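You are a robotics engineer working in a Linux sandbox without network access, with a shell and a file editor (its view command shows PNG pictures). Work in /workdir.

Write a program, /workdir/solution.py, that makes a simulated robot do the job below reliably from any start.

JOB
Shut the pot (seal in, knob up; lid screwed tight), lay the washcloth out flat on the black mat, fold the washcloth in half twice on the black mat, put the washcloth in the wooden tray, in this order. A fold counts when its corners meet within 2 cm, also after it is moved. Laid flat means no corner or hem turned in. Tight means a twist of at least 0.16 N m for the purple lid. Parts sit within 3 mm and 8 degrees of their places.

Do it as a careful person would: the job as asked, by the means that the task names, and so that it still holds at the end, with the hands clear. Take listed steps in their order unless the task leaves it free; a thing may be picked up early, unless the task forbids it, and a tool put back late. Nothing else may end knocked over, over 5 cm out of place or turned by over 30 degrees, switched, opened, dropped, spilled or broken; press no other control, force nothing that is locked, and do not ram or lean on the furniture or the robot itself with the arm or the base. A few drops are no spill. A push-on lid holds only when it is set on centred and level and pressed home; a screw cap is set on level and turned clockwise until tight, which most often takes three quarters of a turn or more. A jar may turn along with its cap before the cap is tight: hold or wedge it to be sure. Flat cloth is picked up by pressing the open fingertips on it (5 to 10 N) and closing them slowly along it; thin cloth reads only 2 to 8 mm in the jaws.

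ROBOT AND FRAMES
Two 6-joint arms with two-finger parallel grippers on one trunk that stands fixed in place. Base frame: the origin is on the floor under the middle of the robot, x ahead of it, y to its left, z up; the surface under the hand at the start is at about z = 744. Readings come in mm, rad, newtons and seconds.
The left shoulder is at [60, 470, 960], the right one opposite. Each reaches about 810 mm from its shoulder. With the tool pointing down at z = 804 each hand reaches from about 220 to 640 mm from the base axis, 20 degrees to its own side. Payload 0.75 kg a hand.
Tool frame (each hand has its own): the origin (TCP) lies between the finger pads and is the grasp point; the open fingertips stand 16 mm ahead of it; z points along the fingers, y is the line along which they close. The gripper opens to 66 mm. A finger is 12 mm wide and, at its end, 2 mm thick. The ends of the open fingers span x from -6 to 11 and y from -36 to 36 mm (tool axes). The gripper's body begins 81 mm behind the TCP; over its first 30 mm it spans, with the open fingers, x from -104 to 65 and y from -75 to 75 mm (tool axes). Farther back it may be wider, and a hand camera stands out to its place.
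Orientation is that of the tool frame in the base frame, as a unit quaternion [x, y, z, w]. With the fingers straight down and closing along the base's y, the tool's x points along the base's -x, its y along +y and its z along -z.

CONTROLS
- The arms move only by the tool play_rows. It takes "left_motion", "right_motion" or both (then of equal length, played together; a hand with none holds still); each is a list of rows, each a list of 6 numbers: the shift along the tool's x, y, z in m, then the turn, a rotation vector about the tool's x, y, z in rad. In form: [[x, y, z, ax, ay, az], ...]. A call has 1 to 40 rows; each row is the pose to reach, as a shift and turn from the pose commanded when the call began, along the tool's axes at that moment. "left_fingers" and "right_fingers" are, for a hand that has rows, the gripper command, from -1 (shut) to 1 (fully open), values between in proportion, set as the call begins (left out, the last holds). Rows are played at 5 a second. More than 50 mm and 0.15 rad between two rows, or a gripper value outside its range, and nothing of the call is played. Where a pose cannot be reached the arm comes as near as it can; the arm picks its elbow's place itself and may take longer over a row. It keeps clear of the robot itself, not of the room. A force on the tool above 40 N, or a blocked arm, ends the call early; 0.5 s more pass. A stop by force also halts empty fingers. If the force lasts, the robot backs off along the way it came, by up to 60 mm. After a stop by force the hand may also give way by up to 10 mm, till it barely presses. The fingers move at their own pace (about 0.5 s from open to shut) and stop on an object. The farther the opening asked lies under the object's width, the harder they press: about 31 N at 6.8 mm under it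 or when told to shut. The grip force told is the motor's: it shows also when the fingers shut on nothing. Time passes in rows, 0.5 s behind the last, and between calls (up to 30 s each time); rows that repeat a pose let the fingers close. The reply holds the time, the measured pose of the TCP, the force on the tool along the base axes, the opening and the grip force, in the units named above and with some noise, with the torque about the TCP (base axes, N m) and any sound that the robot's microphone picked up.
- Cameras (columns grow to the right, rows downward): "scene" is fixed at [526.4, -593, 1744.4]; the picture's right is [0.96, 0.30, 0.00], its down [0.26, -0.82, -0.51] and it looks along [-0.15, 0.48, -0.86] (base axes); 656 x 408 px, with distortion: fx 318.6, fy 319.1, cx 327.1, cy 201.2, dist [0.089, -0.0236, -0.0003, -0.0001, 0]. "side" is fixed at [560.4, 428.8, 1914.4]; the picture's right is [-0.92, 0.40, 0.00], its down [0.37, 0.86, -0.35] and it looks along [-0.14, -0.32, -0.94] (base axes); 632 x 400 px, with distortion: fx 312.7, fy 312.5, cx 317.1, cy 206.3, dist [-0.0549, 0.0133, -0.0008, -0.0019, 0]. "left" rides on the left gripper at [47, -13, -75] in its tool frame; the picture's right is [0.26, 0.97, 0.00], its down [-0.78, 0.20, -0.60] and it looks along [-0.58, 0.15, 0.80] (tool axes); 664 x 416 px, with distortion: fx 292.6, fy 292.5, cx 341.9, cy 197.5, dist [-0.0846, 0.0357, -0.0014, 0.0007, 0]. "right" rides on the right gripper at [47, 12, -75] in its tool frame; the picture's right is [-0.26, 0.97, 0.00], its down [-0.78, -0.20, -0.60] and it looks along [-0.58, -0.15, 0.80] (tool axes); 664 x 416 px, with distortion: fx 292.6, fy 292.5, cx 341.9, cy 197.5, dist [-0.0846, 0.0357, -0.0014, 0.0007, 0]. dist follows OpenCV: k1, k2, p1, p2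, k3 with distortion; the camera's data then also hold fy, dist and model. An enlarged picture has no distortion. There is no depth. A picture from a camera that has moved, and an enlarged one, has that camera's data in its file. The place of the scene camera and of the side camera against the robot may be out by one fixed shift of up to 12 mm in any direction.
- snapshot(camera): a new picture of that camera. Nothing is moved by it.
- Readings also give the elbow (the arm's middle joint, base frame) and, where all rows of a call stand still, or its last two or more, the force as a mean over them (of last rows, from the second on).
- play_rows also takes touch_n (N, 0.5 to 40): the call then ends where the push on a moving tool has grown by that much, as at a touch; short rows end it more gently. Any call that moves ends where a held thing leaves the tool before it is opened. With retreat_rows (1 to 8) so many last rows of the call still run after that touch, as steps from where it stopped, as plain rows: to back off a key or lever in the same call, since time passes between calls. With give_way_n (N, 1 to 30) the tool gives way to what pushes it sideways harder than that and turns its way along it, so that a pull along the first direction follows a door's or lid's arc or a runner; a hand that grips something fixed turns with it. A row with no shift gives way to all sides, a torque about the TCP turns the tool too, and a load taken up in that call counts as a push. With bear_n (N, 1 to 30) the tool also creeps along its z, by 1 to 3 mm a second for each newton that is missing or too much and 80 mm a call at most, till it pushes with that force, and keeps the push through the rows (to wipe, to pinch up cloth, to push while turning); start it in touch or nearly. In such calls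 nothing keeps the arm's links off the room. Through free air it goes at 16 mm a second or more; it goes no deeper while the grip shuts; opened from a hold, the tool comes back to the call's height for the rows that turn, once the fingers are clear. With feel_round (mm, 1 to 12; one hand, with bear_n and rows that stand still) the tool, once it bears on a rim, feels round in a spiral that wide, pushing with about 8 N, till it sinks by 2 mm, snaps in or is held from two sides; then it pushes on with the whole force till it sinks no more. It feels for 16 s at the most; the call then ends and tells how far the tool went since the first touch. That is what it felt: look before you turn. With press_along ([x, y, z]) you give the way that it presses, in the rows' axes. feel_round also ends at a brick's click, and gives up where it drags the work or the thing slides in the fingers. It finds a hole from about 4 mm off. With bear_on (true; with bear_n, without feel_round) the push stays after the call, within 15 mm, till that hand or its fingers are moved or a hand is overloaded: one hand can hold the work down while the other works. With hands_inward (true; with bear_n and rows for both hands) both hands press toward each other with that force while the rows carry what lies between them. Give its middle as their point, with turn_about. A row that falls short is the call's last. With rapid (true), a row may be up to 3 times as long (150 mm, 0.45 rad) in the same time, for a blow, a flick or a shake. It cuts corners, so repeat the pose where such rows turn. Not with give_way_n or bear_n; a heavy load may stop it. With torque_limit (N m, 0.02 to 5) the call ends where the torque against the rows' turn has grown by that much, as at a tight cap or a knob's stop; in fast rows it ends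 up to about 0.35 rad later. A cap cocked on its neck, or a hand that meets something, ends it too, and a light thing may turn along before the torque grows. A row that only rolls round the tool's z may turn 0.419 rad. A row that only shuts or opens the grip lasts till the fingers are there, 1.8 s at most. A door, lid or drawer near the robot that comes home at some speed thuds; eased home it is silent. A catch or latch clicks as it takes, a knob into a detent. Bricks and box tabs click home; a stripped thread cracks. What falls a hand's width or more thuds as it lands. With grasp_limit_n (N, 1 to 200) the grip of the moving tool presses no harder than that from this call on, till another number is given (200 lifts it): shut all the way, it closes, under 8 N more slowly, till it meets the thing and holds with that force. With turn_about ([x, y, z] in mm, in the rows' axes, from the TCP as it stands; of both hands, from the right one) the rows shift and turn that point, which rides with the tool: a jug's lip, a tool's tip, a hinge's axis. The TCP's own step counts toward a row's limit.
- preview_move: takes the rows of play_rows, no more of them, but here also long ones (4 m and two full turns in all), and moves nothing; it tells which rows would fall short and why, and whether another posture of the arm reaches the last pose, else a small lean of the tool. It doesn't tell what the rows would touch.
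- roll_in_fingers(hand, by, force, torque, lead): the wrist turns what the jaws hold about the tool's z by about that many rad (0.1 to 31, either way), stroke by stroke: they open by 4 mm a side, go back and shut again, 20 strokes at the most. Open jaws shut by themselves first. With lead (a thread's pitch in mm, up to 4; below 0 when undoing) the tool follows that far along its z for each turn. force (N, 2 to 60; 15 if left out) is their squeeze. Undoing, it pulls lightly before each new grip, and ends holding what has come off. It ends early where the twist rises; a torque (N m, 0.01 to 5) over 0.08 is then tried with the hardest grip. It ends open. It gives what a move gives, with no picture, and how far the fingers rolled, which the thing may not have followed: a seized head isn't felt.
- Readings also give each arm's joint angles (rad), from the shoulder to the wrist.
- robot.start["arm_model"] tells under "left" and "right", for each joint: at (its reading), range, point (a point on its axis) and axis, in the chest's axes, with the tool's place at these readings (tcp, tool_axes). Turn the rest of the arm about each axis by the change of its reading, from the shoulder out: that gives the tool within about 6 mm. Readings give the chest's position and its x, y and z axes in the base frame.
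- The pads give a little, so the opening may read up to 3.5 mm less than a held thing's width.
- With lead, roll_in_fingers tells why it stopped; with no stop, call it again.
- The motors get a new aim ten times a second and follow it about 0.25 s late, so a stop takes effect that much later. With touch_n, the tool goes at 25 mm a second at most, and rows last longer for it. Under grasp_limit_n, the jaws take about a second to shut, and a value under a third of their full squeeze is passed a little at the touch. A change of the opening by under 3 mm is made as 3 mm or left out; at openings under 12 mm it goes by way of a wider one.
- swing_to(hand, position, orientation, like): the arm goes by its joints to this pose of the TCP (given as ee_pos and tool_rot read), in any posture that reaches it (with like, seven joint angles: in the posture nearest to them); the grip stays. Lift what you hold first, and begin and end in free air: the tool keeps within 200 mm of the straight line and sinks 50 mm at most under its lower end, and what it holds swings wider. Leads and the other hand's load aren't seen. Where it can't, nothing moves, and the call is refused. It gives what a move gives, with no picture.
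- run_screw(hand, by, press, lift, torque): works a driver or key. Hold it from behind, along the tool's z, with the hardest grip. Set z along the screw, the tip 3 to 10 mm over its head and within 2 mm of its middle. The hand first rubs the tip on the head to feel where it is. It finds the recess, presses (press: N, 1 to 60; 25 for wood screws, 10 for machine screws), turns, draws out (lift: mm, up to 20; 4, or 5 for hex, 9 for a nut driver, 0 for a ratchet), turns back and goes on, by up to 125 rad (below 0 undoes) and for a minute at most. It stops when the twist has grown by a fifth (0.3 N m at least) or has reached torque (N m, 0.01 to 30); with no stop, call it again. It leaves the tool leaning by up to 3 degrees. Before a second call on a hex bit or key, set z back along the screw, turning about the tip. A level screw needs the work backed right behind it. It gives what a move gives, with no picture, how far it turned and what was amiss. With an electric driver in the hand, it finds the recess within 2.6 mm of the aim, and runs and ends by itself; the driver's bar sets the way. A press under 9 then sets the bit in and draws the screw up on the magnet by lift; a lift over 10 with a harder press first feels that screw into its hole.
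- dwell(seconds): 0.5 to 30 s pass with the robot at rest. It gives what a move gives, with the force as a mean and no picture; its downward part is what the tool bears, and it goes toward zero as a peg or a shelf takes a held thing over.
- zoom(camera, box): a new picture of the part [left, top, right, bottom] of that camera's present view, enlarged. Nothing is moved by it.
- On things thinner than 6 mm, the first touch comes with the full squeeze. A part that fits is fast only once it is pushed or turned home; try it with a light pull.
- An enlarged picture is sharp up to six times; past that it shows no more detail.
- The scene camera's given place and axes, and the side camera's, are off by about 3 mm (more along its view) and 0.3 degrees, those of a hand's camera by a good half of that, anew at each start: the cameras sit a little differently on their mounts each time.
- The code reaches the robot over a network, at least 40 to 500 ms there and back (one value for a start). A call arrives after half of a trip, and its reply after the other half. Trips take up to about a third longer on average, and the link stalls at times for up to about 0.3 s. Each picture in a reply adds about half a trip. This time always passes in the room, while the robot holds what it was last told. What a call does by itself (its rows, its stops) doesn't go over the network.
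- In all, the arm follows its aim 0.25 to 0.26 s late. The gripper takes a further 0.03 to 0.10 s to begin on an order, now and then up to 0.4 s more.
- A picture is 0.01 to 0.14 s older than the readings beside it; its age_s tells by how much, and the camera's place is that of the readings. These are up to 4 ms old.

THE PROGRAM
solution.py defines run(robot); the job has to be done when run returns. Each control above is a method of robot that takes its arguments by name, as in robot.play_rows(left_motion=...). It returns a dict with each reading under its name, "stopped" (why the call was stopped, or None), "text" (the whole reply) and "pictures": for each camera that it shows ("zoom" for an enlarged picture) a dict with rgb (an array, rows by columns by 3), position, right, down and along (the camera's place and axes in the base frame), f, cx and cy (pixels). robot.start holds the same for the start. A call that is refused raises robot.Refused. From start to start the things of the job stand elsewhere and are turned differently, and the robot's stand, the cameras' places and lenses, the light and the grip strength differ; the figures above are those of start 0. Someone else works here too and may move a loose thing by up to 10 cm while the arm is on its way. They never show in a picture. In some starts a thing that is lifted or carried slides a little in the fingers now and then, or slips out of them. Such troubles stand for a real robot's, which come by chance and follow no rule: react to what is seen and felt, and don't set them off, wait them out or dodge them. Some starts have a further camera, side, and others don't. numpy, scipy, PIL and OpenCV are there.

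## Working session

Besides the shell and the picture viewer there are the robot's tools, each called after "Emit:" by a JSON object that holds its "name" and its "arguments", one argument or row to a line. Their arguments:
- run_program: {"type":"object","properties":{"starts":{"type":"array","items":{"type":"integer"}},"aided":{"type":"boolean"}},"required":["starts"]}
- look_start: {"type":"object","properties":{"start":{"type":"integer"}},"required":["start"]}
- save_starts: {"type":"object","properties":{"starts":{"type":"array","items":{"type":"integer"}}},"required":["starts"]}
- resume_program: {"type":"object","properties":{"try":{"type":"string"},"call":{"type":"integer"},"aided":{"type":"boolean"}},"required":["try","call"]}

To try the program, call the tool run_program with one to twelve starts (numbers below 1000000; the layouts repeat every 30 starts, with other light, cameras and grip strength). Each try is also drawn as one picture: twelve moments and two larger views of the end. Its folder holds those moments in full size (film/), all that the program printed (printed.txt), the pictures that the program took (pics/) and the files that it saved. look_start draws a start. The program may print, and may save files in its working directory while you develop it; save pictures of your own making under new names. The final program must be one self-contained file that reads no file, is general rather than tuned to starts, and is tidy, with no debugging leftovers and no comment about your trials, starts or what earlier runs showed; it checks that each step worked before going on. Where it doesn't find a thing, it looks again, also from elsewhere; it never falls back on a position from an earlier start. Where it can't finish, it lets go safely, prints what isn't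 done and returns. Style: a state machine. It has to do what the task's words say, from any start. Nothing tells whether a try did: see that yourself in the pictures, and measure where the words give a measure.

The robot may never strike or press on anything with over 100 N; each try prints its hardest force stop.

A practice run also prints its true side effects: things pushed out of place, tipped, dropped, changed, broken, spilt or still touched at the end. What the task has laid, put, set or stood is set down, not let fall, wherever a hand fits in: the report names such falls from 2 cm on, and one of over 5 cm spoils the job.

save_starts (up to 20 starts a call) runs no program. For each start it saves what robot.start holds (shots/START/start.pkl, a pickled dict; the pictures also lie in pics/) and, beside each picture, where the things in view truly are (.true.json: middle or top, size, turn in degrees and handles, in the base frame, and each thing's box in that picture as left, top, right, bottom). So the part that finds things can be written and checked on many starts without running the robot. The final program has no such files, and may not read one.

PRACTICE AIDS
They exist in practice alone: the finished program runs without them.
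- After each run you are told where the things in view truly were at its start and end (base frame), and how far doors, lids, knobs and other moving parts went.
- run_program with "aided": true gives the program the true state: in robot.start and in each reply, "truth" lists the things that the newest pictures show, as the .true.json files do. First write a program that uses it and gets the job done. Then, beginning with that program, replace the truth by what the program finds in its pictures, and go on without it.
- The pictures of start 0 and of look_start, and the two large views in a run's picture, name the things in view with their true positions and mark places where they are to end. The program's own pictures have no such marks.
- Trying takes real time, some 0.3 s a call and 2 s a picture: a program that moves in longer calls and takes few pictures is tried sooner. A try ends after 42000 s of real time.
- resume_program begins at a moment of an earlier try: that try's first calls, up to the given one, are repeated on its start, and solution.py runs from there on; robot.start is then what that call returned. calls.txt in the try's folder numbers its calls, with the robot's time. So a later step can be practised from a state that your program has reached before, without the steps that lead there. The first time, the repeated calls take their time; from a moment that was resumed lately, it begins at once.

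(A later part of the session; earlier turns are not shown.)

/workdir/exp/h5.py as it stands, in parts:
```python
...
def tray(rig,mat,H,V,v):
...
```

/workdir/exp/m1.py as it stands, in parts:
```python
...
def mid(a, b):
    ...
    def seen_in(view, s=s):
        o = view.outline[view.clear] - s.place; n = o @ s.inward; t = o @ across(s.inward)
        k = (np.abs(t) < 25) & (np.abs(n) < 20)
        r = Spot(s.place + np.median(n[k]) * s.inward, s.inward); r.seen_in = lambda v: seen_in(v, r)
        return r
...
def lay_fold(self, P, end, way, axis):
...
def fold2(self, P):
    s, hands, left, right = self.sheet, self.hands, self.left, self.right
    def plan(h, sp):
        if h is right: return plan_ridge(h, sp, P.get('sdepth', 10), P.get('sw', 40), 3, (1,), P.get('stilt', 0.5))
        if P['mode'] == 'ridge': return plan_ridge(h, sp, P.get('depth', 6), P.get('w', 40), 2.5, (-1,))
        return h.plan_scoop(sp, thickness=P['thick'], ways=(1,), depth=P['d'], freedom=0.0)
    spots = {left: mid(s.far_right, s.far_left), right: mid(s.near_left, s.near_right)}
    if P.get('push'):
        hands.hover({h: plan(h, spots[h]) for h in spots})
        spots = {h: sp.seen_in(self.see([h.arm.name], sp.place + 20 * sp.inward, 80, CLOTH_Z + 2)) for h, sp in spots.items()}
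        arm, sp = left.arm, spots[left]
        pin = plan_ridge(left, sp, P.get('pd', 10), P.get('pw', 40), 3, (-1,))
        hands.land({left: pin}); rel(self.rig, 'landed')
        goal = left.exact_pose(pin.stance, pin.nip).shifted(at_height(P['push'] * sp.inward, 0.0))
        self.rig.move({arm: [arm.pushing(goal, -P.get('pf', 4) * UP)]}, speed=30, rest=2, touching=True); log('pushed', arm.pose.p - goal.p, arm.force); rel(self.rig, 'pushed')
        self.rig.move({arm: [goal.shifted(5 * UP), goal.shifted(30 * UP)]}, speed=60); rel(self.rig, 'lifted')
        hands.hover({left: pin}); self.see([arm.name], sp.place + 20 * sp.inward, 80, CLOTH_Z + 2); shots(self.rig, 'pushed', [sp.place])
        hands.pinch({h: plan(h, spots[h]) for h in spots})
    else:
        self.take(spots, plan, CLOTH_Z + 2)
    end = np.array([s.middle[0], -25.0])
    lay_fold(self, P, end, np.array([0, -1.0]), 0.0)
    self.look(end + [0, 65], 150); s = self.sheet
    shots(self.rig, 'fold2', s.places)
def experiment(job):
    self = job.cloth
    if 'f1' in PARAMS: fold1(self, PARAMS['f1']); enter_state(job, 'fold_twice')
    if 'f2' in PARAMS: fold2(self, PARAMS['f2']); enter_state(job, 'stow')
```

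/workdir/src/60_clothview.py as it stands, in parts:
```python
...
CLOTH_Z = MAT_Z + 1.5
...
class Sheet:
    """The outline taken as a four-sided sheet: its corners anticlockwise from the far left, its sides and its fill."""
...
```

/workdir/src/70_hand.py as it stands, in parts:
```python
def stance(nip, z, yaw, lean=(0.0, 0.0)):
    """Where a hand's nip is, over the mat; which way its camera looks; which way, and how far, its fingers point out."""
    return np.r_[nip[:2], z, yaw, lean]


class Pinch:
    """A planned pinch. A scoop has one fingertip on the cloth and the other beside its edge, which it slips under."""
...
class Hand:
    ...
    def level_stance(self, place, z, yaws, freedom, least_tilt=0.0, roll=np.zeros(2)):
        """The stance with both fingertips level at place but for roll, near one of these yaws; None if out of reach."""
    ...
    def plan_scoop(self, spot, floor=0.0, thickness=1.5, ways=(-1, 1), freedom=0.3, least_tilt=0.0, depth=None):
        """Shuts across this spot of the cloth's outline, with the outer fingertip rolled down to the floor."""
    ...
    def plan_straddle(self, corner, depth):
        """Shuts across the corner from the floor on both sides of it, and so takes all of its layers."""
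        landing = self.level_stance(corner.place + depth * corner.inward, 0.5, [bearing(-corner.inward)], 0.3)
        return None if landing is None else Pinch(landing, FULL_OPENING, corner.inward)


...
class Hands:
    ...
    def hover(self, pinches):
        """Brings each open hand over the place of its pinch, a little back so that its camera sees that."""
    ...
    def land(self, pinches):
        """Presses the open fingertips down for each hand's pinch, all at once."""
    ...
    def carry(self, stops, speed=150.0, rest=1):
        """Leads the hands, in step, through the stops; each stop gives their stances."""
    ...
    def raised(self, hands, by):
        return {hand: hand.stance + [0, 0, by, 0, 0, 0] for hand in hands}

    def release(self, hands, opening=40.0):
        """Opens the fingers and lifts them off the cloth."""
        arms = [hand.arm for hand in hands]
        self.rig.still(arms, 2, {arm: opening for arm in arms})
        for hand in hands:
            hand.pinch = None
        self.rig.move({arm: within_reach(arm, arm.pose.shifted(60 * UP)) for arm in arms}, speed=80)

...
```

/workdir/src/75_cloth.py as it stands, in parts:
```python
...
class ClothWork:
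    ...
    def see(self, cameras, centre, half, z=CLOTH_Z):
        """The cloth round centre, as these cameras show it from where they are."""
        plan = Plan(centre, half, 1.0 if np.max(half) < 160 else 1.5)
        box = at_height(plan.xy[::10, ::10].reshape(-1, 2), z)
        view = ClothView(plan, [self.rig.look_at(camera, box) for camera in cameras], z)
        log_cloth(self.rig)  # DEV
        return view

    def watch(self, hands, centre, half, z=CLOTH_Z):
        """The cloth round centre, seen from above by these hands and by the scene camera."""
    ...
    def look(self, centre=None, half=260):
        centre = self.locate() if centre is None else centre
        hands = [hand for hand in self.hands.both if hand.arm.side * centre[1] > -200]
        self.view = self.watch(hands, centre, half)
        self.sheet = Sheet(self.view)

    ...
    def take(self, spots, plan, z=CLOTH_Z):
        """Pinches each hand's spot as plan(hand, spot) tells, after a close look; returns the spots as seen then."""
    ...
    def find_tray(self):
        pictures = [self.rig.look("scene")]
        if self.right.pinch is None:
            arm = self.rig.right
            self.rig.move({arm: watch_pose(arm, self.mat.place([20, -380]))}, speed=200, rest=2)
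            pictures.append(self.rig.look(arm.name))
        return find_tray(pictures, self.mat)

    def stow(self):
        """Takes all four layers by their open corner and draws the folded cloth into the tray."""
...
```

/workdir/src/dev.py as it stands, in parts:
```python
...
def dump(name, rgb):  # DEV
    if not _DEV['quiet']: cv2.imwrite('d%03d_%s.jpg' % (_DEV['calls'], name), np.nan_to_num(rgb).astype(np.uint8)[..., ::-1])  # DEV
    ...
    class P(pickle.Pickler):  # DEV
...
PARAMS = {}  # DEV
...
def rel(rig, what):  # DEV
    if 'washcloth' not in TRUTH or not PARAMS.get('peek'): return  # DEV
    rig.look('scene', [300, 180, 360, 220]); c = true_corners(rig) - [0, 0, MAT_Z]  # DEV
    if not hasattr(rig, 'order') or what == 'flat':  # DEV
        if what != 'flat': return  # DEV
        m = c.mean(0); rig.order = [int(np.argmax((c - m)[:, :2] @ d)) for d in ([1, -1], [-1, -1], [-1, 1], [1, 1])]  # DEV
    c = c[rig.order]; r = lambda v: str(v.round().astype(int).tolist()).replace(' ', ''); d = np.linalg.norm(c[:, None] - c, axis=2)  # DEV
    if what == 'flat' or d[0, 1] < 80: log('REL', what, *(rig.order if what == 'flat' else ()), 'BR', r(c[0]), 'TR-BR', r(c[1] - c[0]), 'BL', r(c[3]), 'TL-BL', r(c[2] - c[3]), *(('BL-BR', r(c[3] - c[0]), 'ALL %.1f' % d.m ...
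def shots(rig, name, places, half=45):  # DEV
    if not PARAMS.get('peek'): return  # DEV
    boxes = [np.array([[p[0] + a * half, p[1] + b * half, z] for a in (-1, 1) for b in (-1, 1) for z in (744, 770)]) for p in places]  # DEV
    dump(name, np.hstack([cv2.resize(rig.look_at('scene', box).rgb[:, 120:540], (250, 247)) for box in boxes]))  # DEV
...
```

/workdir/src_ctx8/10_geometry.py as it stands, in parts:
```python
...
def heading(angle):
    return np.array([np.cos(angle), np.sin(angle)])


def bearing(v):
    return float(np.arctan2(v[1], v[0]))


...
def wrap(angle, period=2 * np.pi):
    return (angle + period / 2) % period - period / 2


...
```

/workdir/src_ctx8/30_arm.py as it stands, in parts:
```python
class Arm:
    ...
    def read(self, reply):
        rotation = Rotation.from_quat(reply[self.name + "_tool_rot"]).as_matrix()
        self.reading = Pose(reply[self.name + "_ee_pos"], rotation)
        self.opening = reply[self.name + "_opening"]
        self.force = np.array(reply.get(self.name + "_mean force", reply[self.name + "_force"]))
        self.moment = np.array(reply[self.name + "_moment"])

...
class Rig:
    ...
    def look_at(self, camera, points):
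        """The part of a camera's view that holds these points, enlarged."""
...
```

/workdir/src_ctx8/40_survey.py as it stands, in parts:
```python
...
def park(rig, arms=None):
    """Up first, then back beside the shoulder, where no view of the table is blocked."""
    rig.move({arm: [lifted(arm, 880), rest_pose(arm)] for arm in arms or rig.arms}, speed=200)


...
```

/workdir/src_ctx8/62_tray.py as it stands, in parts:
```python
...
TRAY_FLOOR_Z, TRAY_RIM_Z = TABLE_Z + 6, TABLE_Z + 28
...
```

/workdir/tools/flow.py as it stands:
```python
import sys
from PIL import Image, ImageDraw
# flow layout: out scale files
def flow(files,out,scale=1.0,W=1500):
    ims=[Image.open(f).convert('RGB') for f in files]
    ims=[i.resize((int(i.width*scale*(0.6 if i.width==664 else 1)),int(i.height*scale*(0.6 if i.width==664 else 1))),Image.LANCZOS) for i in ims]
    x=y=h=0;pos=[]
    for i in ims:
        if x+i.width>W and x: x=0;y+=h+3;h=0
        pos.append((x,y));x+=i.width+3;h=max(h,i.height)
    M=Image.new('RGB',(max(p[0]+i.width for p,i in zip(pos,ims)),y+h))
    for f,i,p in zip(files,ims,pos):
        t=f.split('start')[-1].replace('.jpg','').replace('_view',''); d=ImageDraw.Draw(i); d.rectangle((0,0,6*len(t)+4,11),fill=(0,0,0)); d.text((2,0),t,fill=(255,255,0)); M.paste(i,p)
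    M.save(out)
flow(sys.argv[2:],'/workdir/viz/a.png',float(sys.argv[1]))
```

View /workdir/viz/a.png

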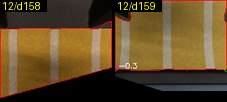

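```bash
cd /workdir && python3 - <<'E'
p='exp/m1.py'; s=open(p).read()
s=s.replace('''        hands.hover({h: plan(h, spots[h]) for h in spots})
        spots = {h: sp.seen_in(self.see([h.arm.name], sp.place + 20 * sp.inward, 80, CLOTH_Z + 2)) for h, sp in spots.items()}
''','''        hands.hover({left: plan(left, spots[left])})
        spots[left] = spots[left].seen_in(self.see(['left'], spots[left].place + 20 * spots[left].inward, 80, CLOTH_Z + 2))
''')
s=s.replace("        hands.hover({left: pin}); self.see(","        hands.hover({h: plan(h, spots[h]) for h in spots}); self.see(")
open(p,'w').write(s)
E
sed -i "s/'072'/'073'/" queue.txt; ./mk 'queue=1,peek=1,checkpoints=1' exp/m1.py
```

```text
(no output)
```

Emit:
{"name": "resume_program", "arguments": {
  "try": "068_start12",
  "call": 156,
  "aided": true
}}

```text
start 12: the program ran to its end; ended at 313 s after 35 calls; force stops 0; side effects: none; picture: runs/073_start12/film.png
truly, at the start (base frame, mm): body butter pot middle [391.0, 278.0, 766.0], turned 90.0 degrees; white seal middle [386.0, 436.0, 746.0], turned -82.0 degrees; purple lid middle [470.0, 508.0, 750.0], turned -61.0 degrees; washcloth middle [575.0, 326.0, 755.0], its own corners [[622.0, 331.0, 745.0], [620.0, 248.0, 741.0], [535.0, 310.0, 741.0], [547.0, 486.0, 742.0]], 36% lying open; black mat top [540.0, 0.0, 744.0], turned -90.0 degrees; cloth tray top [584.0, -380.0, 746.0], turned -85.0 degrees
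truly, at the end (base frame, mm): body butter pot middle [391.0, 278.0, 766.0], turned 90.0 degrees; white seal middle [386.0, 436.0, 746.0], turned -82.0 degrees; purple lid middle [470.0, 508.0, 750.0], turned -61.0 degrees; washcloth middle [387.0, 47.0, 754.0], its own corners [[478.0, 85.0, 767.0], [376.0, 109.0, 745.0], [388.0, 140.0, 745.0], [483.0, 85.0, 758.0]], 31% lying open; black mat top [540.0, 0.0, 744.0], turned -90.0 degrees; cloth tray top [584.0, -380.0, 746.0], turned -85.0 degrees
```

```bash
cd /workdir; X="close look\|carried" ./lg 073; rm -f viz/a.png; python3 tools/flow.py 0.7 runs/073_start12/d*.jpg
```

```text
== runs/073_start12/
[156 264s] resumed (np.float64(0.20000000000004547), '/workdir/runs/068_start12/ck_156_fold_twice.pkl')
[156 264s] VAR 0 {'f2': {'mode': 'ridge', 'push': 22, 'depth': 8}}
[158 268s] cloth [[479, -103, 9], [478, -99, 7], [480, 191, 1], [482, 188, 1]] open 0.52 top 11.0 pairs 5 all 294
[161 272s] REL landed BR [479,-102,9] TR-BR [0,3,-3] BL [482,188,1] TL-BL [-2,3,0]
[162 274s] pushed [3.6 4.4 0.2] [ 8.5 -7.5  1.5]
[163 274s] REL pushed BR [481,-94,7] TR-BR [-3,-4,0] BL [480,185,3] TL-BL [0,6,-2]
[165 276s] REL lifted BR [481,-96,8] TR-BR [-3,-3,-1] BL [480,186,3] TL-BL [0,5,-2]
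[167 280s] cloth [[481, -96, 8], [478, -99, 7], [480, 191, 1], [480, 186, 3]] open 0.53 top 11.0 pairs 5 all 290
[170 285s]   landed left [475.8  46.3   2.5] off [ 0.  -1.9  0.9] yaw -0.15 lean [11.5 -0. ] roll -11.46 [-3.1  3.2  9.8]
[170 285s]   landed right [345.   44.3   3. ] off [ 0.7  0.5 -0.6] yaw -0.3 lean [28.6 -0.1] roll 27.65 [0.9 1.4 8.9]
[171 291s]   shut left 2.9 moved [0.1 0.4 0.8] roll -11.35 [-1.9  2.  12.1]
[171 291s]   shut right 4.6 moved [ 0.6 -1.1 -0.7] roll 27.56 [-0.6  0.5 13. ]
[173 291s] cloth [[482, -81, 5], [471, -99, 8], [474, 192, 1], [473, 174, 3]] open 0.47 top 28.0 pairs 21 all 291
[175 296s] cloth [[457, 164, 36], [369, 120, 4], [383, 137, 1], [450, 167, 41]] open 0.12 top 189.0 pairs 22 all 103
[186 310s] cloth [[469, 93, 23], [367, 117, 1], [379, 148, 1], [474, 93, 14]] open 0.31 top 40.0 pairs 33 all 111
[186 310s] sheet [398.1  41.5] sides [166.1 156.9 148.5 137.9] fill 1.134 gaps [1.3 4.7 2.  4.1] shown 1.0 turn -4.45 scores [-0.1, 0.0, 0.0, 0.0]
[190 310s] STATE stow 1
[191 313s] real seconds 168.09
```

View /workdir/viz/a.png

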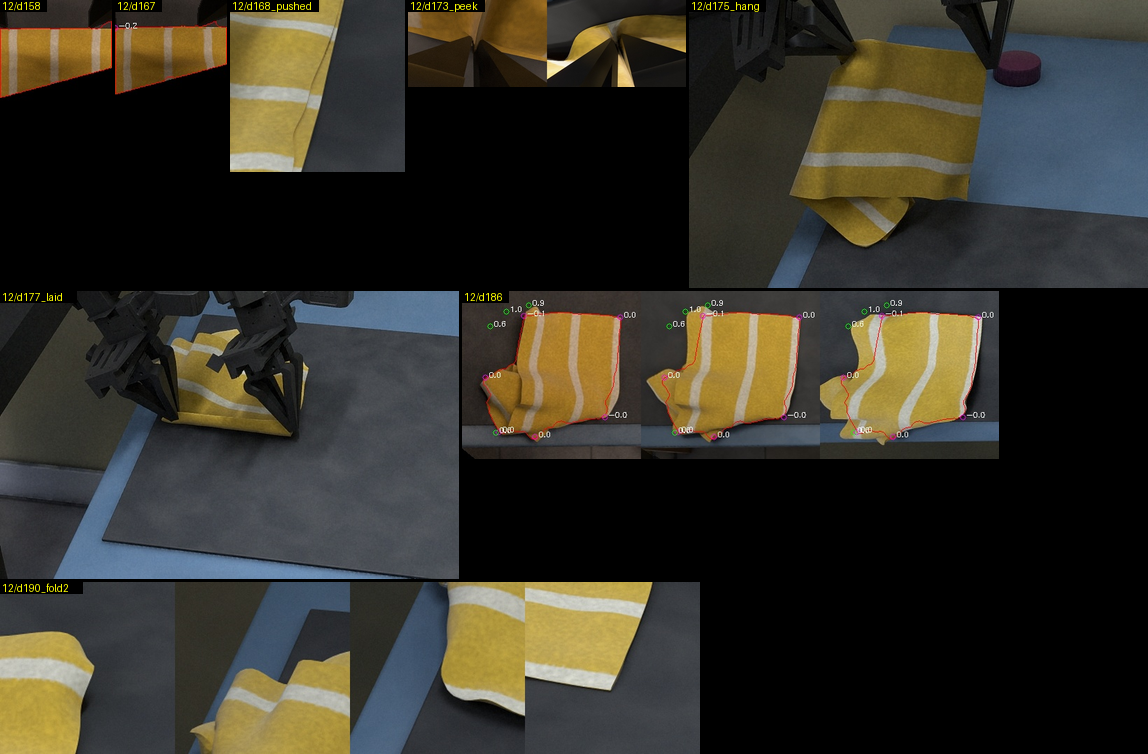

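```bash
cd /workdir
cat > queue.txt <<'E'
['074', dict(f2=dict(mode='ridge', push=38, depth=8)), dict(f2=dict(mode='ridge', push=52, depth=10))]
E
./mk 'queue=1,peek=1,checkpoints=1' exp/m1.py
```

```text
(no output)
```

Emit:
{"name": "resume_program", "arguments": {
  "try": "068_start12",
  "call": 156,
  "aided": true
}}

```text
start 12: the program ran to its end; ended at 313 s after 35 calls; force stops 0; side effects: none; picture: runs/074_start12/film.png
truly, at the start (base frame, mm): body butter pot middle [391.0, 278.0, 766.0], turned 90.0 degrees; white seal middle [386.0, 436.0, 746.0], turned -82.0 degrees; purple lid middle [470.0, 508.0, 750.0], turned -61.0 degrees; washcloth middle [575.0, 326.0, 755.0], its own corners [[622.0, 331.0, 745.0], [620.0, 248.0, 741.0], [535.0, 310.0, 741.0], [547.0, 486.0, 742.0]], 36% lying open; black mat top [540.0, 0.0, 744.0], turned -90.0 degrees; cloth tray top [584.0, -380.0, 746.0], turned -85.0 degrees
truly, at the end (base frame, mm): body butter pot middle [391.0, 278.0, 766.0], turned 90.0 degrees; white seal middle [386.0, 436.0, 746.0], turned -82.0 degrees; purple lid middle [470.0, 508.0, 750.0], turned -61.0 degrees; washcloth middle [421.0, 32.0, 749.0], its own corners [[497.0, 82.0, 745.0], [499.0, 95.0, 745.0], [498.0, 97.0, 747.0], [489.0, 93.0, 749.0]], 26% lying open; black mat top [540.0, 0.0, 744.0], turned -90.0 degrees; cloth tray top [584.0, -380.0, 746.0], turned -85.0 degrees
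```

Emit:
{"name": "resume_program", "arguments": {
  "try": "068_start12",
  "call": 156,
  "aided": true
}}

```text
start 12: the program ran to its end; ended at 314 s after 35 calls; force stops 0; side effects: none; picture: runs/075_start12/film.png
truly, at the start (base frame, mm): body butter pot middle [391.0, 278.0, 766.0], turned 90.0 degrees; white seal middle [386.0, 436.0, 746.0], turned -82.0 degrees; purple lid middle [470.0, 508.0, 750.0], turned -61.0 degrees; washcloth middle [575.0, 326.0, 755.0], its own corners [[622.0, 331.0, 745.0], [620.0, 248.0, 741.0], [535.0, 310.0, 741.0], [547.0, 486.0, 742.0]], 36% lying open; black mat top [540.0, 0.0, 744.0], turned -90.0 degrees; cloth tray top [584.0, -380.0, 746.0], turned -85.0 degrees
truly, at the end (base frame, mm): body butter pot middle [391.0, 278.0, 766.0], turned 90.0 degrees; white seal middle [386.0, 436.0, 746.0], turned -82.0 degrees; purple lid middle [470.0, 508.0, 750.0], turned -61.0 degrees; washcloth middle [421.0, 27.0, 754.0], its own corners [[481.0, 82.0, 745.0], [503.0, 79.0, 745.0], [507.0, 86.0, 746.0], [474.0, 90.0, 749.0]], 24% lying open; black mat top [540.0, 0.0, 744.0], turned -90.0 degrees; cloth tray top [584.0, -380.0, 746.0], turned -85.0 degrees
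```

```bash
cd /workdir; X="close look\|carried\|resumed\|landed" ./lg 074 075; rm -f viz/a.png; python3 tools/flow.py 0.6 runs/07[45]_start12/d*{pushed,peek,hang,fold2}.jpg
```

```text
== runs/074_start12/
[156 264s] VAR 0 {'f2': {'mode': 'ridge', 'push': 38, 'depth': 8}}
[158 268s] cloth [[479, -103, 9], [478, -99, 7], [480, 191, 1], [482, 188, 1]] open 0.52 top 11.0 pairs 5 all 294
[162 275s] pushed [6.3 5.2 0.2] [ 8.  -6.8  2. ]
[163 275s] REL pushed BR [478,-89,6] TR-BR [0,-9,2] BL [479,183,4] TL-BL [1,8,-3]
[165 276s] REL lifted BR [478,-89,6] TR-BR [0,-9,2] BL [478,182,3] TL-BL [2,9,-2]
[167 280s] cloth [[478, -89, 6], [478, -98, 8], [480, 191, 1], [478, 182, 3]] open 0.53 top 25.0 pairs 9 all 289
[171 291s]   shut left 2.4 moved [-0.2 -0.9  0.1] roll -11.24 [-1.5  1.7  8.6]
[171 291s]   shut right 4.8 moved [-1.3  0.3 -0.8] roll 27.66 [-1.1 -1.5 12.4]
[173 291s] cloth [[475, -81, 6], [477, -85, 8], [483, 177, 1], [477, 172, 3]] open 0.45 top 36.0 pairs 8 all 262
[175 296s] cloth [[472, 154, 49], [478, 154, 39], [481, 185, 37], [464, 191, 57]] open 0.11 top 190.0 pairs 27 all 43
[178 301s] REL held BR [488,90,1] TR-BR [2,13,0] BL [482,102,5] TL-BL [10,3,-3] BL-BR [-6,12,4] ALL 15.6 xy 15.5
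[180 304s] REL opened BR [488,90,1] TR-BR [2,13,0] BL [482,102,5] TL-BL [10,3,-2] BL-BR [-6,12,4] ALL 15.7 xy 15.5
[182 306s] REL brushed BR [488,90,1] TR-BR [2,13,0] BL [480,101,5] TL-BL [9,4,-2] BL-BR [-8,11,4] ALL 15.2 xy 15.0
[186 310s] cloth [[488, 90, 1], [490, 103, 1], [489, 105, 3], [480, 101, 5]] open 0.26 top 30.0 pairs 13 all 15
[186 310s] sheet [410.6  42.6] sides [145.4 150.5 150.4 128.7] fill 0.992 gaps [2.8 0.9 7.5 3.1] shown 1.0 turn -2.7 scores [0.5, 0.2, -0.1, -0.1]
[190 310s] STATE stow 1
[191 313s] real seconds 129.53
== runs/075_start12/
[156 264s] VAR 1 {'f2': {'mode': 'ridge', 'push': 52, 'depth': 10}}
[158 268s] cloth [[479, -103, 9], [478, -99, 7], [480, 191, 1], [482, 188, 1]] open 0.52 top 11.0 pairs 5 all 294
[162 275s] pushed [4.5 5.7 0.1] [ 7.2 -6.5  1.7]
[163 275s] REL pushed BR [478,-80,6] TR-BR [0,-18,2] BL [472,175,4] TL-BL [8,16,-3]
[165 277s] REL lifted BR [478,-80,6] TR-BR [0,-18,2] BL [472,174,3] TL-BL [8,17,-2]
[167 280s] cloth [[478, -80, 6], [478, -98, 8], [480, 191, 1], [472, 174, 3]] open 0.53 top 32.0 pairs 19 all 289
[171 291s]   shut left 5.0 moved [-0.7 -0.9  0.1] roll -11.34 [ 2.  -2.1 10.6]
[171 291s]   shut right 4.1 moved [ 0.1 -1.3 -0.6] roll 27.24 [-0.8 -2.6 10.6]
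[173 291s] cloth [[477, -72, 6], [478, -86, 8], [484, 176, 1], [475, 159, 3]] open 0.45 top 41.0 pairs 19 all 262
[175 297s] cloth [[469, 150, 54], [480, 158, 38], [481, 194, 38], [436, 220, 58]] open 0.12 top 191.0 pairs 56 all 79
[178 301s] REL held BR [472,90,1] TR-BR [22,-3,0] BL [465,98,5] TL-BL [33,-5,-3] BL-BR [-7,8,4] ALL 33.5 xy 33.4
[180 304s] REL opened BR [472,90,1] TR-BR [22,-3,0] BL [465,98,5] TL-BL [33,-4,-3] BL-BR [-7,8,4] ALL 33.4 xy 33.2
[181 306s]    told: {'left hand out of reach, approached as far as the arm can': 'row 8 (row 8: the arm would meet the other arm; short by 7.0 mm and 0.0 rad)', 'right hand out of reach, app
[182 306s] REL brushed BR [472,90,1] TR-BR [22,-3,0] BL [465,98,5] TL-BL [33,-4,-3] BL-BR [-7,8,4] ALL 33.4 xy 33.2
[186 311s] cloth [[472, 90, 1], [494, 87, 1], [498, 94, 2], [465, 98, 5]] open 0.24 top 41.0 pairs 11 all 33
[186 311s] sheet [414.9  34.4] sides [145.1 147.6 147.1 135.7] fill 0.929 gaps [2.1 4.  8.6 2.2] shown 1.0 turn -5.81 scores [0.1, 0.1, 0.0, -0.1]
[190 311s] STATE stow 1
[191 314s] real seconds 134.09
```

View /workdir/viz/a.png

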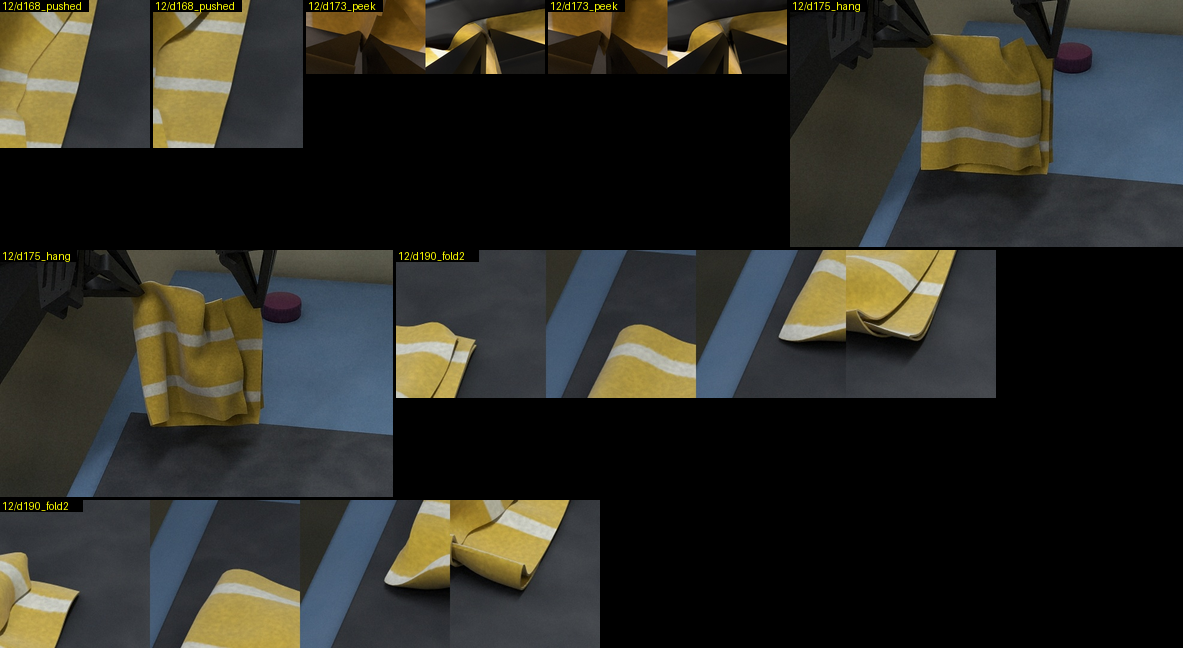

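```bash
cd /workdir
python3 - <<'E'
p='exp/m1.py'; s=open(p).read()
s=s.replace('''def experiment(job):''','''def stow(self, P):
    hand, hands, rig = self.right, self.hands, self.rig
    park(rig, [rig.left]); self.tray = self.find_tray()
    def plan(h, c):
        landing = h.level_stance(c.place + P.get('depth', 18) * c.inward, 0.5, [bearing(c.inward)], 0.2)
        return None if landing is None else Pinch(landing, P.get('w', 60), c.inward)
    self.take({hand: self.sheet.near_right}, plan, CLOTH_Z + 4); rel(rig, 'shut')
    first = hand.stance
    hands.carry([hands.raised([hand], 30), {hand: first + [20, 20, 110, 0, 0, 0]}, {hand: first + [70, 70, 235, 0, 0, 0]}], 110, rest=2)
    rel(rig, 'hang')
    yaw = wrap(self.tray.yaw, np.pi / 2) + np.pi / 4
    def at(d, z): return {hand: stance(self.tray.centre + d * heading(yaw), z, yaw)}
    hands.carry([at(130, 250), at(128, 205)], 130, rest=3); rel(rig, 'over')
    dump('over', rig.look_at('scene', np.array([[self.tray.centre[0] + a * 150, self.tray.centre[1] + b * 110, z] for a in (-1, 1) for b in (-1, 1) for z in (744, 950)])).rgb)
    hands.carry([at(75, 165), at(-5, 95), at(-68, 35), at(-88, P.get('z', 10))], 90, rest=2); rel(rig, 'laid')
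    hands.release([hand]); rel(rig, 'released')
    self.view = self.watch([self.right], self.tray.centre, 190, TRAY_FLOOR_Z + 4); Sheet(self.view)
def experiment(job):''')
s+="    if 'st' in PARAMS: stow(self, PARAMS['st'])\n"
open(p,'w').write(s)
E
cat > queue.txt <<'E'
['076', dict(f2=dict(mode='ridge', push=31, depth=6), st=dict()), dict(f2=dict(mode='ridge', push=26, depth=4), st=dict(depth=13, w=50))]
E
./mk 'queue=1,peek=1,checkpoints=1' exp/m1.py
```

```text
(no output)
```

Emit:
{"name": "resume_program", "arguments": {
  "try": "068_start12",
  "call": 156,
  "aided": true
}}

```text
start 12: the program ran to its end; ended at 352 s after 59 calls; force stops 0; side effects: none; picture: runs/076_start12/film.png
truly, at the start (base frame, mm): body butter pot middle [391.0, 278.0, 766.0], turned 90.0 degrees; white seal middle [386.0, 436.0, 746.0], turned -82.0 degrees; purple lid middle [470.0, 508.0, 750.0], turned -61.0 degrees; washcloth middle [575.0, 326.0, 755.0], its own corners [[622.0, 331.0, 745.0], [620.0, 248.0, 741.0], [535.0, 310.0, 741.0], [547.0, 486.0, 742.0]], 36% lying open; black mat top [540.0, 0.0, 744.0], turned -90.0 degrees; cloth tray top [584.0, -380.0, 746.0], turned -85.0 degrees
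truly, at the end (base frame, mm): body butter pot middle [391.0, 278.0, 766.0], turned 90.0 degrees; white seal middle [386.0, 436.0, 746.0], turned -82.0 degrees; purple lid middle [470.0, 508.0, 750.0], turned -61.0 degrees; washcloth middle [581.0, -362.0, 761.0], its own corners [[655.0, -307.0, 747.0], [626.0, -283.0, 747.0], [634.0, -280.0, 749.0], [622.0, -285.0, 750.0]], 22% lying open; black mat top [540.0, 0.0, 744.0], turned -90.0 degrees; cloth tray top [584.0, -380.0, 746.0], turned -85.0 degrees; wooden tray middle [584.0, -380.0, 754.0], turned -85.0 degrees
```

Emit:
{"name": "resume_program", "arguments": {
  "try": "068_start12",
  "call": 156,
  "aided": true
}}

```text
start 12: the program ran to its end; ended at 356 s after 59 calls; force stops 0; side effects: none; picture: runs/077_start12/film.png
truly, at the start (base frame, mm): body butter pot middle [391.0, 278.0, 766.0], turned 90.0 degrees; white seal middle [386.0, 436.0, 746.0], turned -82.0 degrees; purple lid middle [470.0, 508.0, 750.0], turned -61.0 degrees; washcloth middle [575.0, 326.0, 755.0], its own corners [[622.0, 331.0, 745.0], [620.0, 248.0, 741.0], [535.0, 310.0, 741.0], [547.0, 486.0, 742.0]], 36% lying open; black mat top [540.0, 0.0, 744.0], turned -90.0 degrees; cloth tray top [584.0, -380.0, 746.0], turned -85.0 degrees
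truly, at the end (base frame, mm): body butter pot middle [391.0, 278.0, 766.0], turned 90.0 degrees; white seal middle [386.0, 436.0, 746.0], turned -82.0 degrees; purple lid middle [470.0, 508.0, 750.0], turned -61.0 degrees; washcloth middle [583.0, -372.0, 762.0], its own corners [[665.0, -325.0, 751.0], [650.0, -318.0, 748.0], [629.0, -298.0, 747.0], [625.0, -299.0, 759.0]], 23% lying open; black mat top [540.0, 0.0, 744.0], turned -90.0 degrees; cloth tray top [584.0, -380.0, 746.0], turned -85.0 degrees; wooden tray middle [584.0, -380.0, 754.0], turned -85.0 degrees
```

```bash
cd /workdir; X="close look\|carried\|resumed\|landed" ./lg 076 077; rm -f viz/a.png; python3 tools/flow.py 0.55 $(ls runs/07[67]_start12/d*{pushed,hang,over}.jpg | sort) $(ls runs/076*/d*view.jpg | tail -1) $(ls runs/077*/d*view.jpg | tail -1)
```

```text
== runs/076_start12/
[156 264s] VAR 0 {'f2': {'mode': 'ridge', 'push': 31, 'depth': 6}, 'st': {}}
[158 268s] cloth [[479, -103, 9], [478, -99, 7], [480, 191, 1], [482, 188, 1]] open 0.52 top 11.0 pairs 5 all 294
[162 274s] pushed [7.1 6.4 0.2] [ 8.4 -6.7  2.9]
[163 274s] REL pushed BR [480,-93,6] TR-BR [-2,-5,2] BL [481,185,3] TL-BL [-1,6,-2]
[165 276s] REL lifted BR [479,-92,6] TR-BR [-1,-6,2] BL [481,185,3] TL-BL [-1,6,-2]
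[167 280s] cloth [[479, -92, 6], [478, -98, 8], [480, 191, 1], [481, 185, 3]] open 0.53 top 20.0 pairs 6 all 289
[171 291s]   shut left 2.4 moved [-0.3 -0.4  0. ] roll -11.24 [ 0.3 -0.3  8.7]
[171 291s]   shut right 4.8 moved [-0.2 -1.1 -0.7] roll 27.33 [-0.2  1.5 12. ]
[173 291s] cloth [[478, -86, 7], [482, -84, 8], [483, 177, 1], [477, 171, 3]] open 0.44 top 33.0 pairs 9 all 263
[175 296s] cloth [[457, 161, 40], [473, 161, 38], [473, 178, 36], [456, 176, 50]] open 0.09 top 191.0 pairs 18 all 26
[178 301s] REL held BR [476,101,1] TR-BR [12,-3,0] BL [470,104,6] TL-BL [18,-2,-2] BL-BR [-6,3,5] ALL 19.6 xy 19.0
[180 303s] REL opened BR [476,101,1] TR-BR [12,-3,0] BL [470,104,6] TL-BL [18,-1,-2] BL-BR [-6,3,5] ALL 19.6 xy 19.0
[182 306s] REL brushed BR [476,101,1] TR-BR [12,-3,0] BL [471,102,6] TL-BL [17,0,-2] BL-BR [-5,1,5] ALL 18.2 xy 17.5
[186 310s] cloth [[476, 101, 1], [488, 98, 1], [488, 102, 4], [471, 102, 6]] open 0.26 top 30.0 pairs 7 all 18
[186 310s] sheet [409.4  39.2] sides [140.9 142.3 155.9 141.2] fill 0.986 gaps [2.  3.1 4.6 3.3] shown 1.0 turn -2.29 scores [0.1, 0.2, 0.0, -0.1]
[190 310s] STATE stow 1
[195 318s] tray [ 581.6 -375.5] 6.0 1.39
[200 329s]   shut right 7.9 moved [-4.   1.5  0.3] roll -0.68 [-1.8 -1.6 11.2]
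[201 329s] cloth [[476, 101, 1], [484, 96, 1], [484, 101, 5], [467, 101, 6]] open 0.25 top 31.0 pairs 10 all 18
[202 329s] REL shut BR [476,101,1] TR-BR [8,-5,0] BL [467,101,6] TL-BL [17,0,-1] BL-BR [-9,0,5] ALL 18.4 xy 17.7
[204 334s] REL hang BR [461,86,66] TR-BR [-13,10,1] BL [447,102,89] TL-BL [-6,3,-23] BL-BR [-14,16,23] ALL 31.3 xy 27.6
[206 339s] REL over BR [698,-243,37] TR-BR [-13,16,0] BL [696,-224,56] TL-BL [-6,2,-21] BL-BR [-2,19,19] ALL 26.9 xy 22.5
[209 344s] REL laid BR [645,-300,3] TR-BR [-29,24,0] BL [613,-279,6] TL-BL [12,5,-1] BL-BR [-32,21,3] ALL 38.4 xy 38.3
[212 347s] REL released BR [646,-299,3] TR-BR [-29,24,0] BL [613,-277,6] TL-BL [12,5,-1] BL-BR [-33,22,3] ALL 39.8 xy 39.7
[215 351s] cloth [[646, -299, 3], [617, -275, 3], [625, -272, 5], [613, -277, 6]] open 0.22 top 43.0 pairs 38 all 40
[215 351s] sheet [ 581.7 -336.3] sides [337.  214.3 138.8 155.7] fill 0.604 gaps [12334.6    52.5     8.8     1.1] shown 1.0 turn 6.08 scores [0.0, 0.0, -0.2, 0.0]
[215 351s] real seconds 231.71
== runs/077_start12/
[156 264s] VAR 1 {'f2': {'mode': 'ridge', 'push': 26, 'depth': 4}, 'st': {'depth': 13, 'w': 50}}
[158 268s] cloth [[479, -103, 9], [478, -99, 7], [480, 191, 1], [482, 188, 1]] open 0.52 top 11.0 pairs 5 all 294
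[162 274s] pushed [5.9 4.6 0.3] [ 8.5 -7.1  2.2]
[163 274s] REL pushed BR [479,-94,7] TR-BR [-1,-4,1] BL [481,185,4] TL-BL [-1,6,-3]
[165 276s] REL lifted BR [479,-95,7] TR-BR [-1,-3,1] BL [480,185,3] TL-BL [0,6,-2]
[167 280s] cloth [[479, -95, 7], [478, -98, 8], [480, 191, 1], [480, 185, 3]] open 0.53 top 18.0 pairs 6 all 289
[171 290s]   shut left 3.6 moved [-0.9  0.1  0.1] roll -10.87 [-0.6  0.8  9. ]
[171 290s]   shut right 4.1 moved [-1.  -0.9 -0.8] roll 27.46 [-1.5 -2.4 11.6]
[173 290s] cloth [[477, -86, 8], [479, -85, 7], [479, 182, 1], [473, 175, 3]] open 0.46 top 23.0 pairs 9 all 268
[175 296s] cloth [[468, 161, 44], [475, 164, 40], [479, 182, 39], [465, 179, 50]] open 0.09 top 191.0 pairs 18 all 24
[178 300s] REL held BR [487,90,1] TR-BR [5,5,0] BL [477,101,5] TL-BL [14,1,-2] BL-BR [-10,11,4] ALL 16.6 xy 16.2
[180 303s] REL opened BR [487,90,1] TR-BR [5,5,0] BL [477,101,4] TL-BL [14,1,-1] BL-BR [-10,11,3] ALL 16.4 xy 16.2
[182 306s] REL brushed BR [487,90,1] TR-BR [6,5,0] BL [480,95,6] TL-BL [13,2,-2] BL-BR [-7,5,5] ALL 13.9 xy 13.2
[186 310s] cloth [[487, 90, 1], [493, 95, 1], [493, 97, 4], [480, 95, 6]] open 0.26 top 16.0 pairs 10 all 14
[186 310s] sheet [411.1  38.2] sides [145.1 137.  152.6 144.6] fill 1.015 gaps [2.  1.2 2.2 8.6] shown 1.0 turn -5.65 scores [0.1, 0.1, -0.0, -0.1]
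[190 310s] STATE stow 1
[195 318s] tray [ 581.6 -375.5] 6.0 1.39
[200 333s]   shut right 3.1 moved [-4.2  2.1  0.3] roll -0.36 [-1.1 -0.7 11.1]
[201 333s] cloth [[487, 89, 1], [490, 91, 1], [489, 93, 5], [478, 88, 7]] open 0.24 top 26.0 pairs 11 all 14
[202 333s] REL shut BR [487,89,1] TR-BR [3,2,0] BL [478,88,7] TL-BL [11,5,-2] BL-BR [-9,-1,6] ALL 13.7 xy 12.4
[204 338s] REL hang BR [455,58,70] TR-BR [-2,17,5] BL [460,85,118] TL-BL [4,0,-22] BL-BR [5,27,48] ALL 55.3 xy 28.5
[206 344s] REL over BR [706,-274,51] TR-BR [2,17,3] BL [694,-221,94] TL-BL [3,2,-21] BL-BR [-12,53,43] ALL 69.3 xy 55.7
[209 349s] REL laid BR [656,-322,17] TR-BR [-11,7,-5] BL [619,-298,15] TL-BL [3,7,-12] BL-BR [-37,24,-2] ALL 48.1 xy 46.0
[212 352s] REL released BR [656,-317,7] TR-BR [-15,7,-3] BL [616,-291,15] TL-BL [4,1,-12] BL-BR [-40,26,8] ALL 48.4 xy 47.7
[215 355s] cloth [[656, -317, 7], [641, -310, 4], [620, -290, 3], [616, -291, 15]] open 0.23 top 43.0 pairs 17 all 48
[215 355s] sheet [ 568.9 -364.9] sides [147.  124.8 114.4 131.8] fill 1.104 gaps [3.2 3.3 4.7 3.5] shown 1.0 turn 19.49 scores [0.0, 0.5, -0.0, 0.0]
[215 355s] real seconds 246.77
```

View /workdir/viz/a.png

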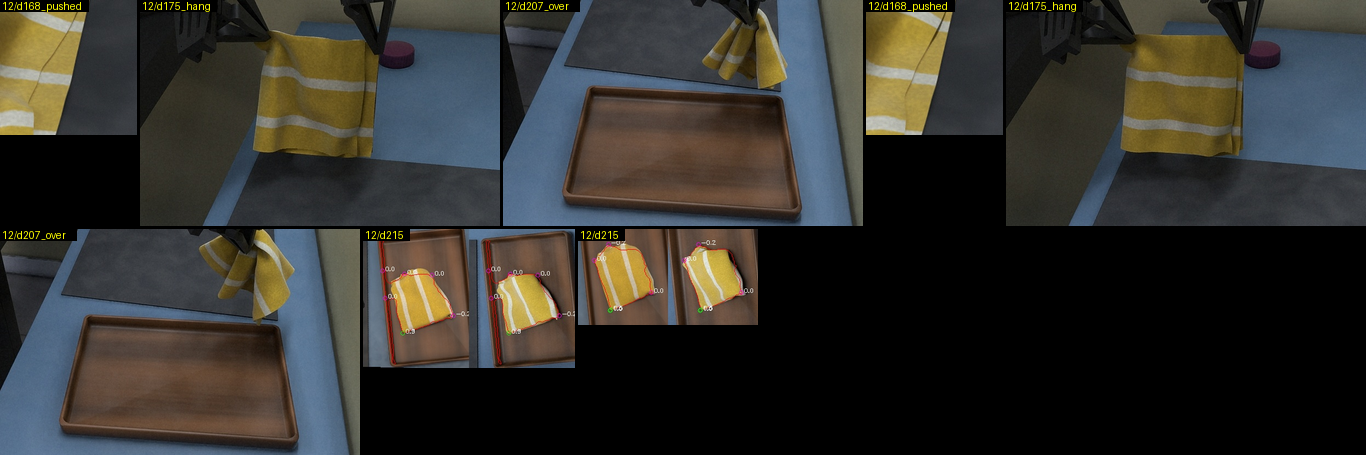

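```bash
cd /workdir
python3 - <<'E'
p='exp/m1.py'; s=open(p).read()
s=s.replace('''    end = np.array([s.middle[0], -25.0])
    lay_fold(self, P, end, np.array([0, -1.0]), 0.0)
    self.look(end + [0, 65], 150); s = self.sheet
''','''    way = heading(P.get('way', -np.pi / 2)); end = np.array([s.middle[0], P.get('endy', -25.0)])
    lay_fold(self, P, end, way, wrap(bearing(way) - np.pi / 2, np.pi))
    self.look(end - 65 * way, 150); s = self.sheet
''')
s=s.replace('''def experiment(job):''','''def stow_open(self, P):
    hand, hands, rig = self.right, self.hands, self.rig
    park(rig, [rig.left]); self.tray = self.find_tray()
    self.take({hand: self.sheet.far_right}, lambda h, c: h.plan_straddle(c, P.get('depth', 21)), CLOTH_Z + 4); rel(rig, 'shut')
    first = hand.stance
    hands.carry([hands.raised([hand], 30), {hand: first + [-15, 15, 110, 0, 0, 0]}, {hand: first + [-40, 40, 225, 0, 0, 0]}], 110, rest=2)
    yaw = wrap(self.tray.yaw, np.pi / 2) - np.pi / 4
    def at(d, z): return {hand: stance(self.tray.centre + d * heading(yaw), z, yaw)}
    hands.carry([at(-130, 245), at(-125, 200)], 130, rest=3); rel(rig, 'over')
    hands.carry([at(-70, 165), at(10, 95), at(70, 35), at(85, 8)], 90, rest=2); rel(rig, 'laid'); last = hand.stance
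    hands.release([hand]); rel(rig, 'released'); shots(rig, 'a', [last[:2]])
    for d in P.get('press', (10, 0)):
        hands.land({hand: Pinch(hand.level_stance(last[:2] + d * heading(yaw), 2 + 5, [yaw], 0.2), 0)}); rel(rig, 'pressed')
        hands.release([hand], 0); rel(rig, 'lifted'); shots(rig, 'a', [last[:2]])
    self.view = self.watch([self.right], self.tray.centre, 190, TRAY_FLOOR_Z + 4); Sheet(self.view)
def stow_edge(self, P):
    hand, hands, rig, s = self.right, self.hands, self.rig, self.sheet
    park(rig, [rig.left]); self.tray = self.find_tray()
    self.take({hand: mid(s.near_right, s.far_right)}, lambda h, sp: h.plan_scoop(sp, thickness=6, ways=(-1,), depth=P.get('d', 30)), CLOTH_Z + 4); rel(rig, 'shut')
    first = hand.stance; yaw = wrap(self.tray.yaw, np.pi / 2); way = heading(yaw - np.pi / 2); c = self.tray.centre - 50 * heading(yaw); Z = P.get('z', 75)
    def at(d, z): return {hand: stance(c + d * way, z, yaw)}
    hands.carry([{hand: first + [0, 0, 20, 0, 0, 0]}, {hand: first + [10, -30, Z, 0, 0, 0]}, at(-200, Z)], 100); rel(rig, 'dragged')
    dump('over', rig.look_at('scene', np.array([[c[0] + a * 150, c[1] + 150 + b * 150, z] for a in (-1, 1) for b in (-1, 1) for z in (744, 850)])).rgb)
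    hands.carry([at(-50, Z)], 80); rel(rig, 'rim')
    dump('over', rig.look_at('scene', np.array([[c[0] + a * 150, c[1] + 100 + b * 150, z] for a in (-1, 1) for b in (-1, 1) for z in (744, 850)])).rgb)
    hands.carry([at(30, 45), at(72, 14)], 80, rest=2); rel(rig, 'laid')
    hands.release([hand], 30); rel(rig, 'released')
    self.view = self.watch([self.right], self.tray.centre, 190, TRAY_FLOOR_Z + 4); Sheet(self.view)
def experiment(job):''')
s+="    if 'so' in PARAMS: stow_open(self, PARAMS['so'])\n    if 'se' in PARAMS: stow_edge(self, PARAMS['se'])\n"
open(p,'w').write(s)
E
cat > queue.txt <<'E'
['078', dict(f2=dict(mode='ridge', push=26, depth=4, way=1.57, endy=75), so=dict()), dict(se=dict())]
E
./mk 'queue=1,peek=1,checkpoints=1' exp/m1.py; cut -c1-30 runs/077_start12/ck.idx
```

```text
('191_stow', 312.8, [308.8, 18
```

Emit:
{"name": "resume_program", "arguments": {
  "try": "068_start12",
  "call": 156,
  "aided": true
}}

```text
start 12: the program ran to its end; ended at 371 s after 72 calls; force stops 0; side effects: none; picture: runs/078_start12/film.png
truly, at the start (base frame, mm): body butter pot middle [391.0, 278.0, 766.0], turned 90.0 degrees; white seal middle [386.0, 436.0, 746.0], turned -82.0 degrees; purple lid middle [470.0, 508.0, 750.0], turned -61.0 degrees; washcloth middle [575.0, 326.0, 755.0], its own corners [[622.0, 331.0, 745.0], [620.0, 248.0, 741.0], [535.0, 310.0, 741.0], [547.0, 486.0, 742.0]], 36% lying open; black mat top [540.0, 0.0, 744.0], turned -90.0 degrees; cloth tray top [584.0, -380.0, 746.0], turned -85.0 degrees
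truly, at the end (base frame, mm): body butter pot middle [391.0, 278.0, 766.0], turned 90.0 degrees; white seal middle [386.0, 436.0, 746.0], turned -82.0 degrees; purple lid middle [470.0, 508.0, 750.0], turned -61.0 degrees; washcloth middle [566.0, -362.0, 758.0], its own corners [[632.0, -434.0, 771.0], [630.0, -464.0, 758.0], [636.0, -465.0, 752.0], [540.0, -254.0, 741.0]], 28% lying open; black mat top [540.0, 0.0, 744.0], turned -90.0 degrees; cloth tray top [583.0, -380.0, 746.0], turned -85.0 degrees; wooden tray middle [583.0, -380.0, 754.0], turned -85.0 degrees
```

Emit:
{"name": "resume_program", "arguments": {
  "try": "077_start12",
  "call": 191,
  "aided": true
}}

```text
start 12: the program ran to its end; ended at 337 s after 12 calls; force stops 0; side effects: none; picture: runs/079_start12/film.png
truly, at the start (base frame, mm): body butter pot middle [391.0, 278.0, 766.0], turned 90.0 degrees; white seal middle [386.0, 436.0, 746.0], turned -82.0 degrees; purple lid middle [470.0, 508.0, 750.0], turned -61.0 degrees; washcloth middle [575.0, 326.0, 755.0], its own corners [[622.0, 331.0, 745.0], [620.0, 248.0, 741.0], [535.0, 310.0, 741.0], [547.0, 486.0, 742.0]], 36% lying open; black mat top [540.0, 0.0, 744.0], turned -90.0 degrees; cloth tray top [584.0, -380.0, 746.0], turned -85.0 degrees
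truly, at the end (base frame, mm): body butter pot middle [391.0, 278.0, 766.0], turned 90.0 degrees; white seal middle [386.0, 436.0, 746.0], turned -82.0 degrees; purple lid middle [470.0, 508.0, 750.0], turned -61.0 degrees; washcloth middle [423.0, 28.0, 748.0], its own corners [[496.0, 82.0, 745.0], [502.0, 87.0, 745.0], [502.0, 90.0, 749.0], [492.0, 83.0, 751.0]], 27% lying open; black mat top [540.0, 0.0, 744.0], turned -90.0 degrees; cloth tray top [584.0, -380.0, 746.0], turned -85.0 degrees; wooden tray middle [584.0, -380.0, 754.0], turned -85.0 degrees
EXC
```

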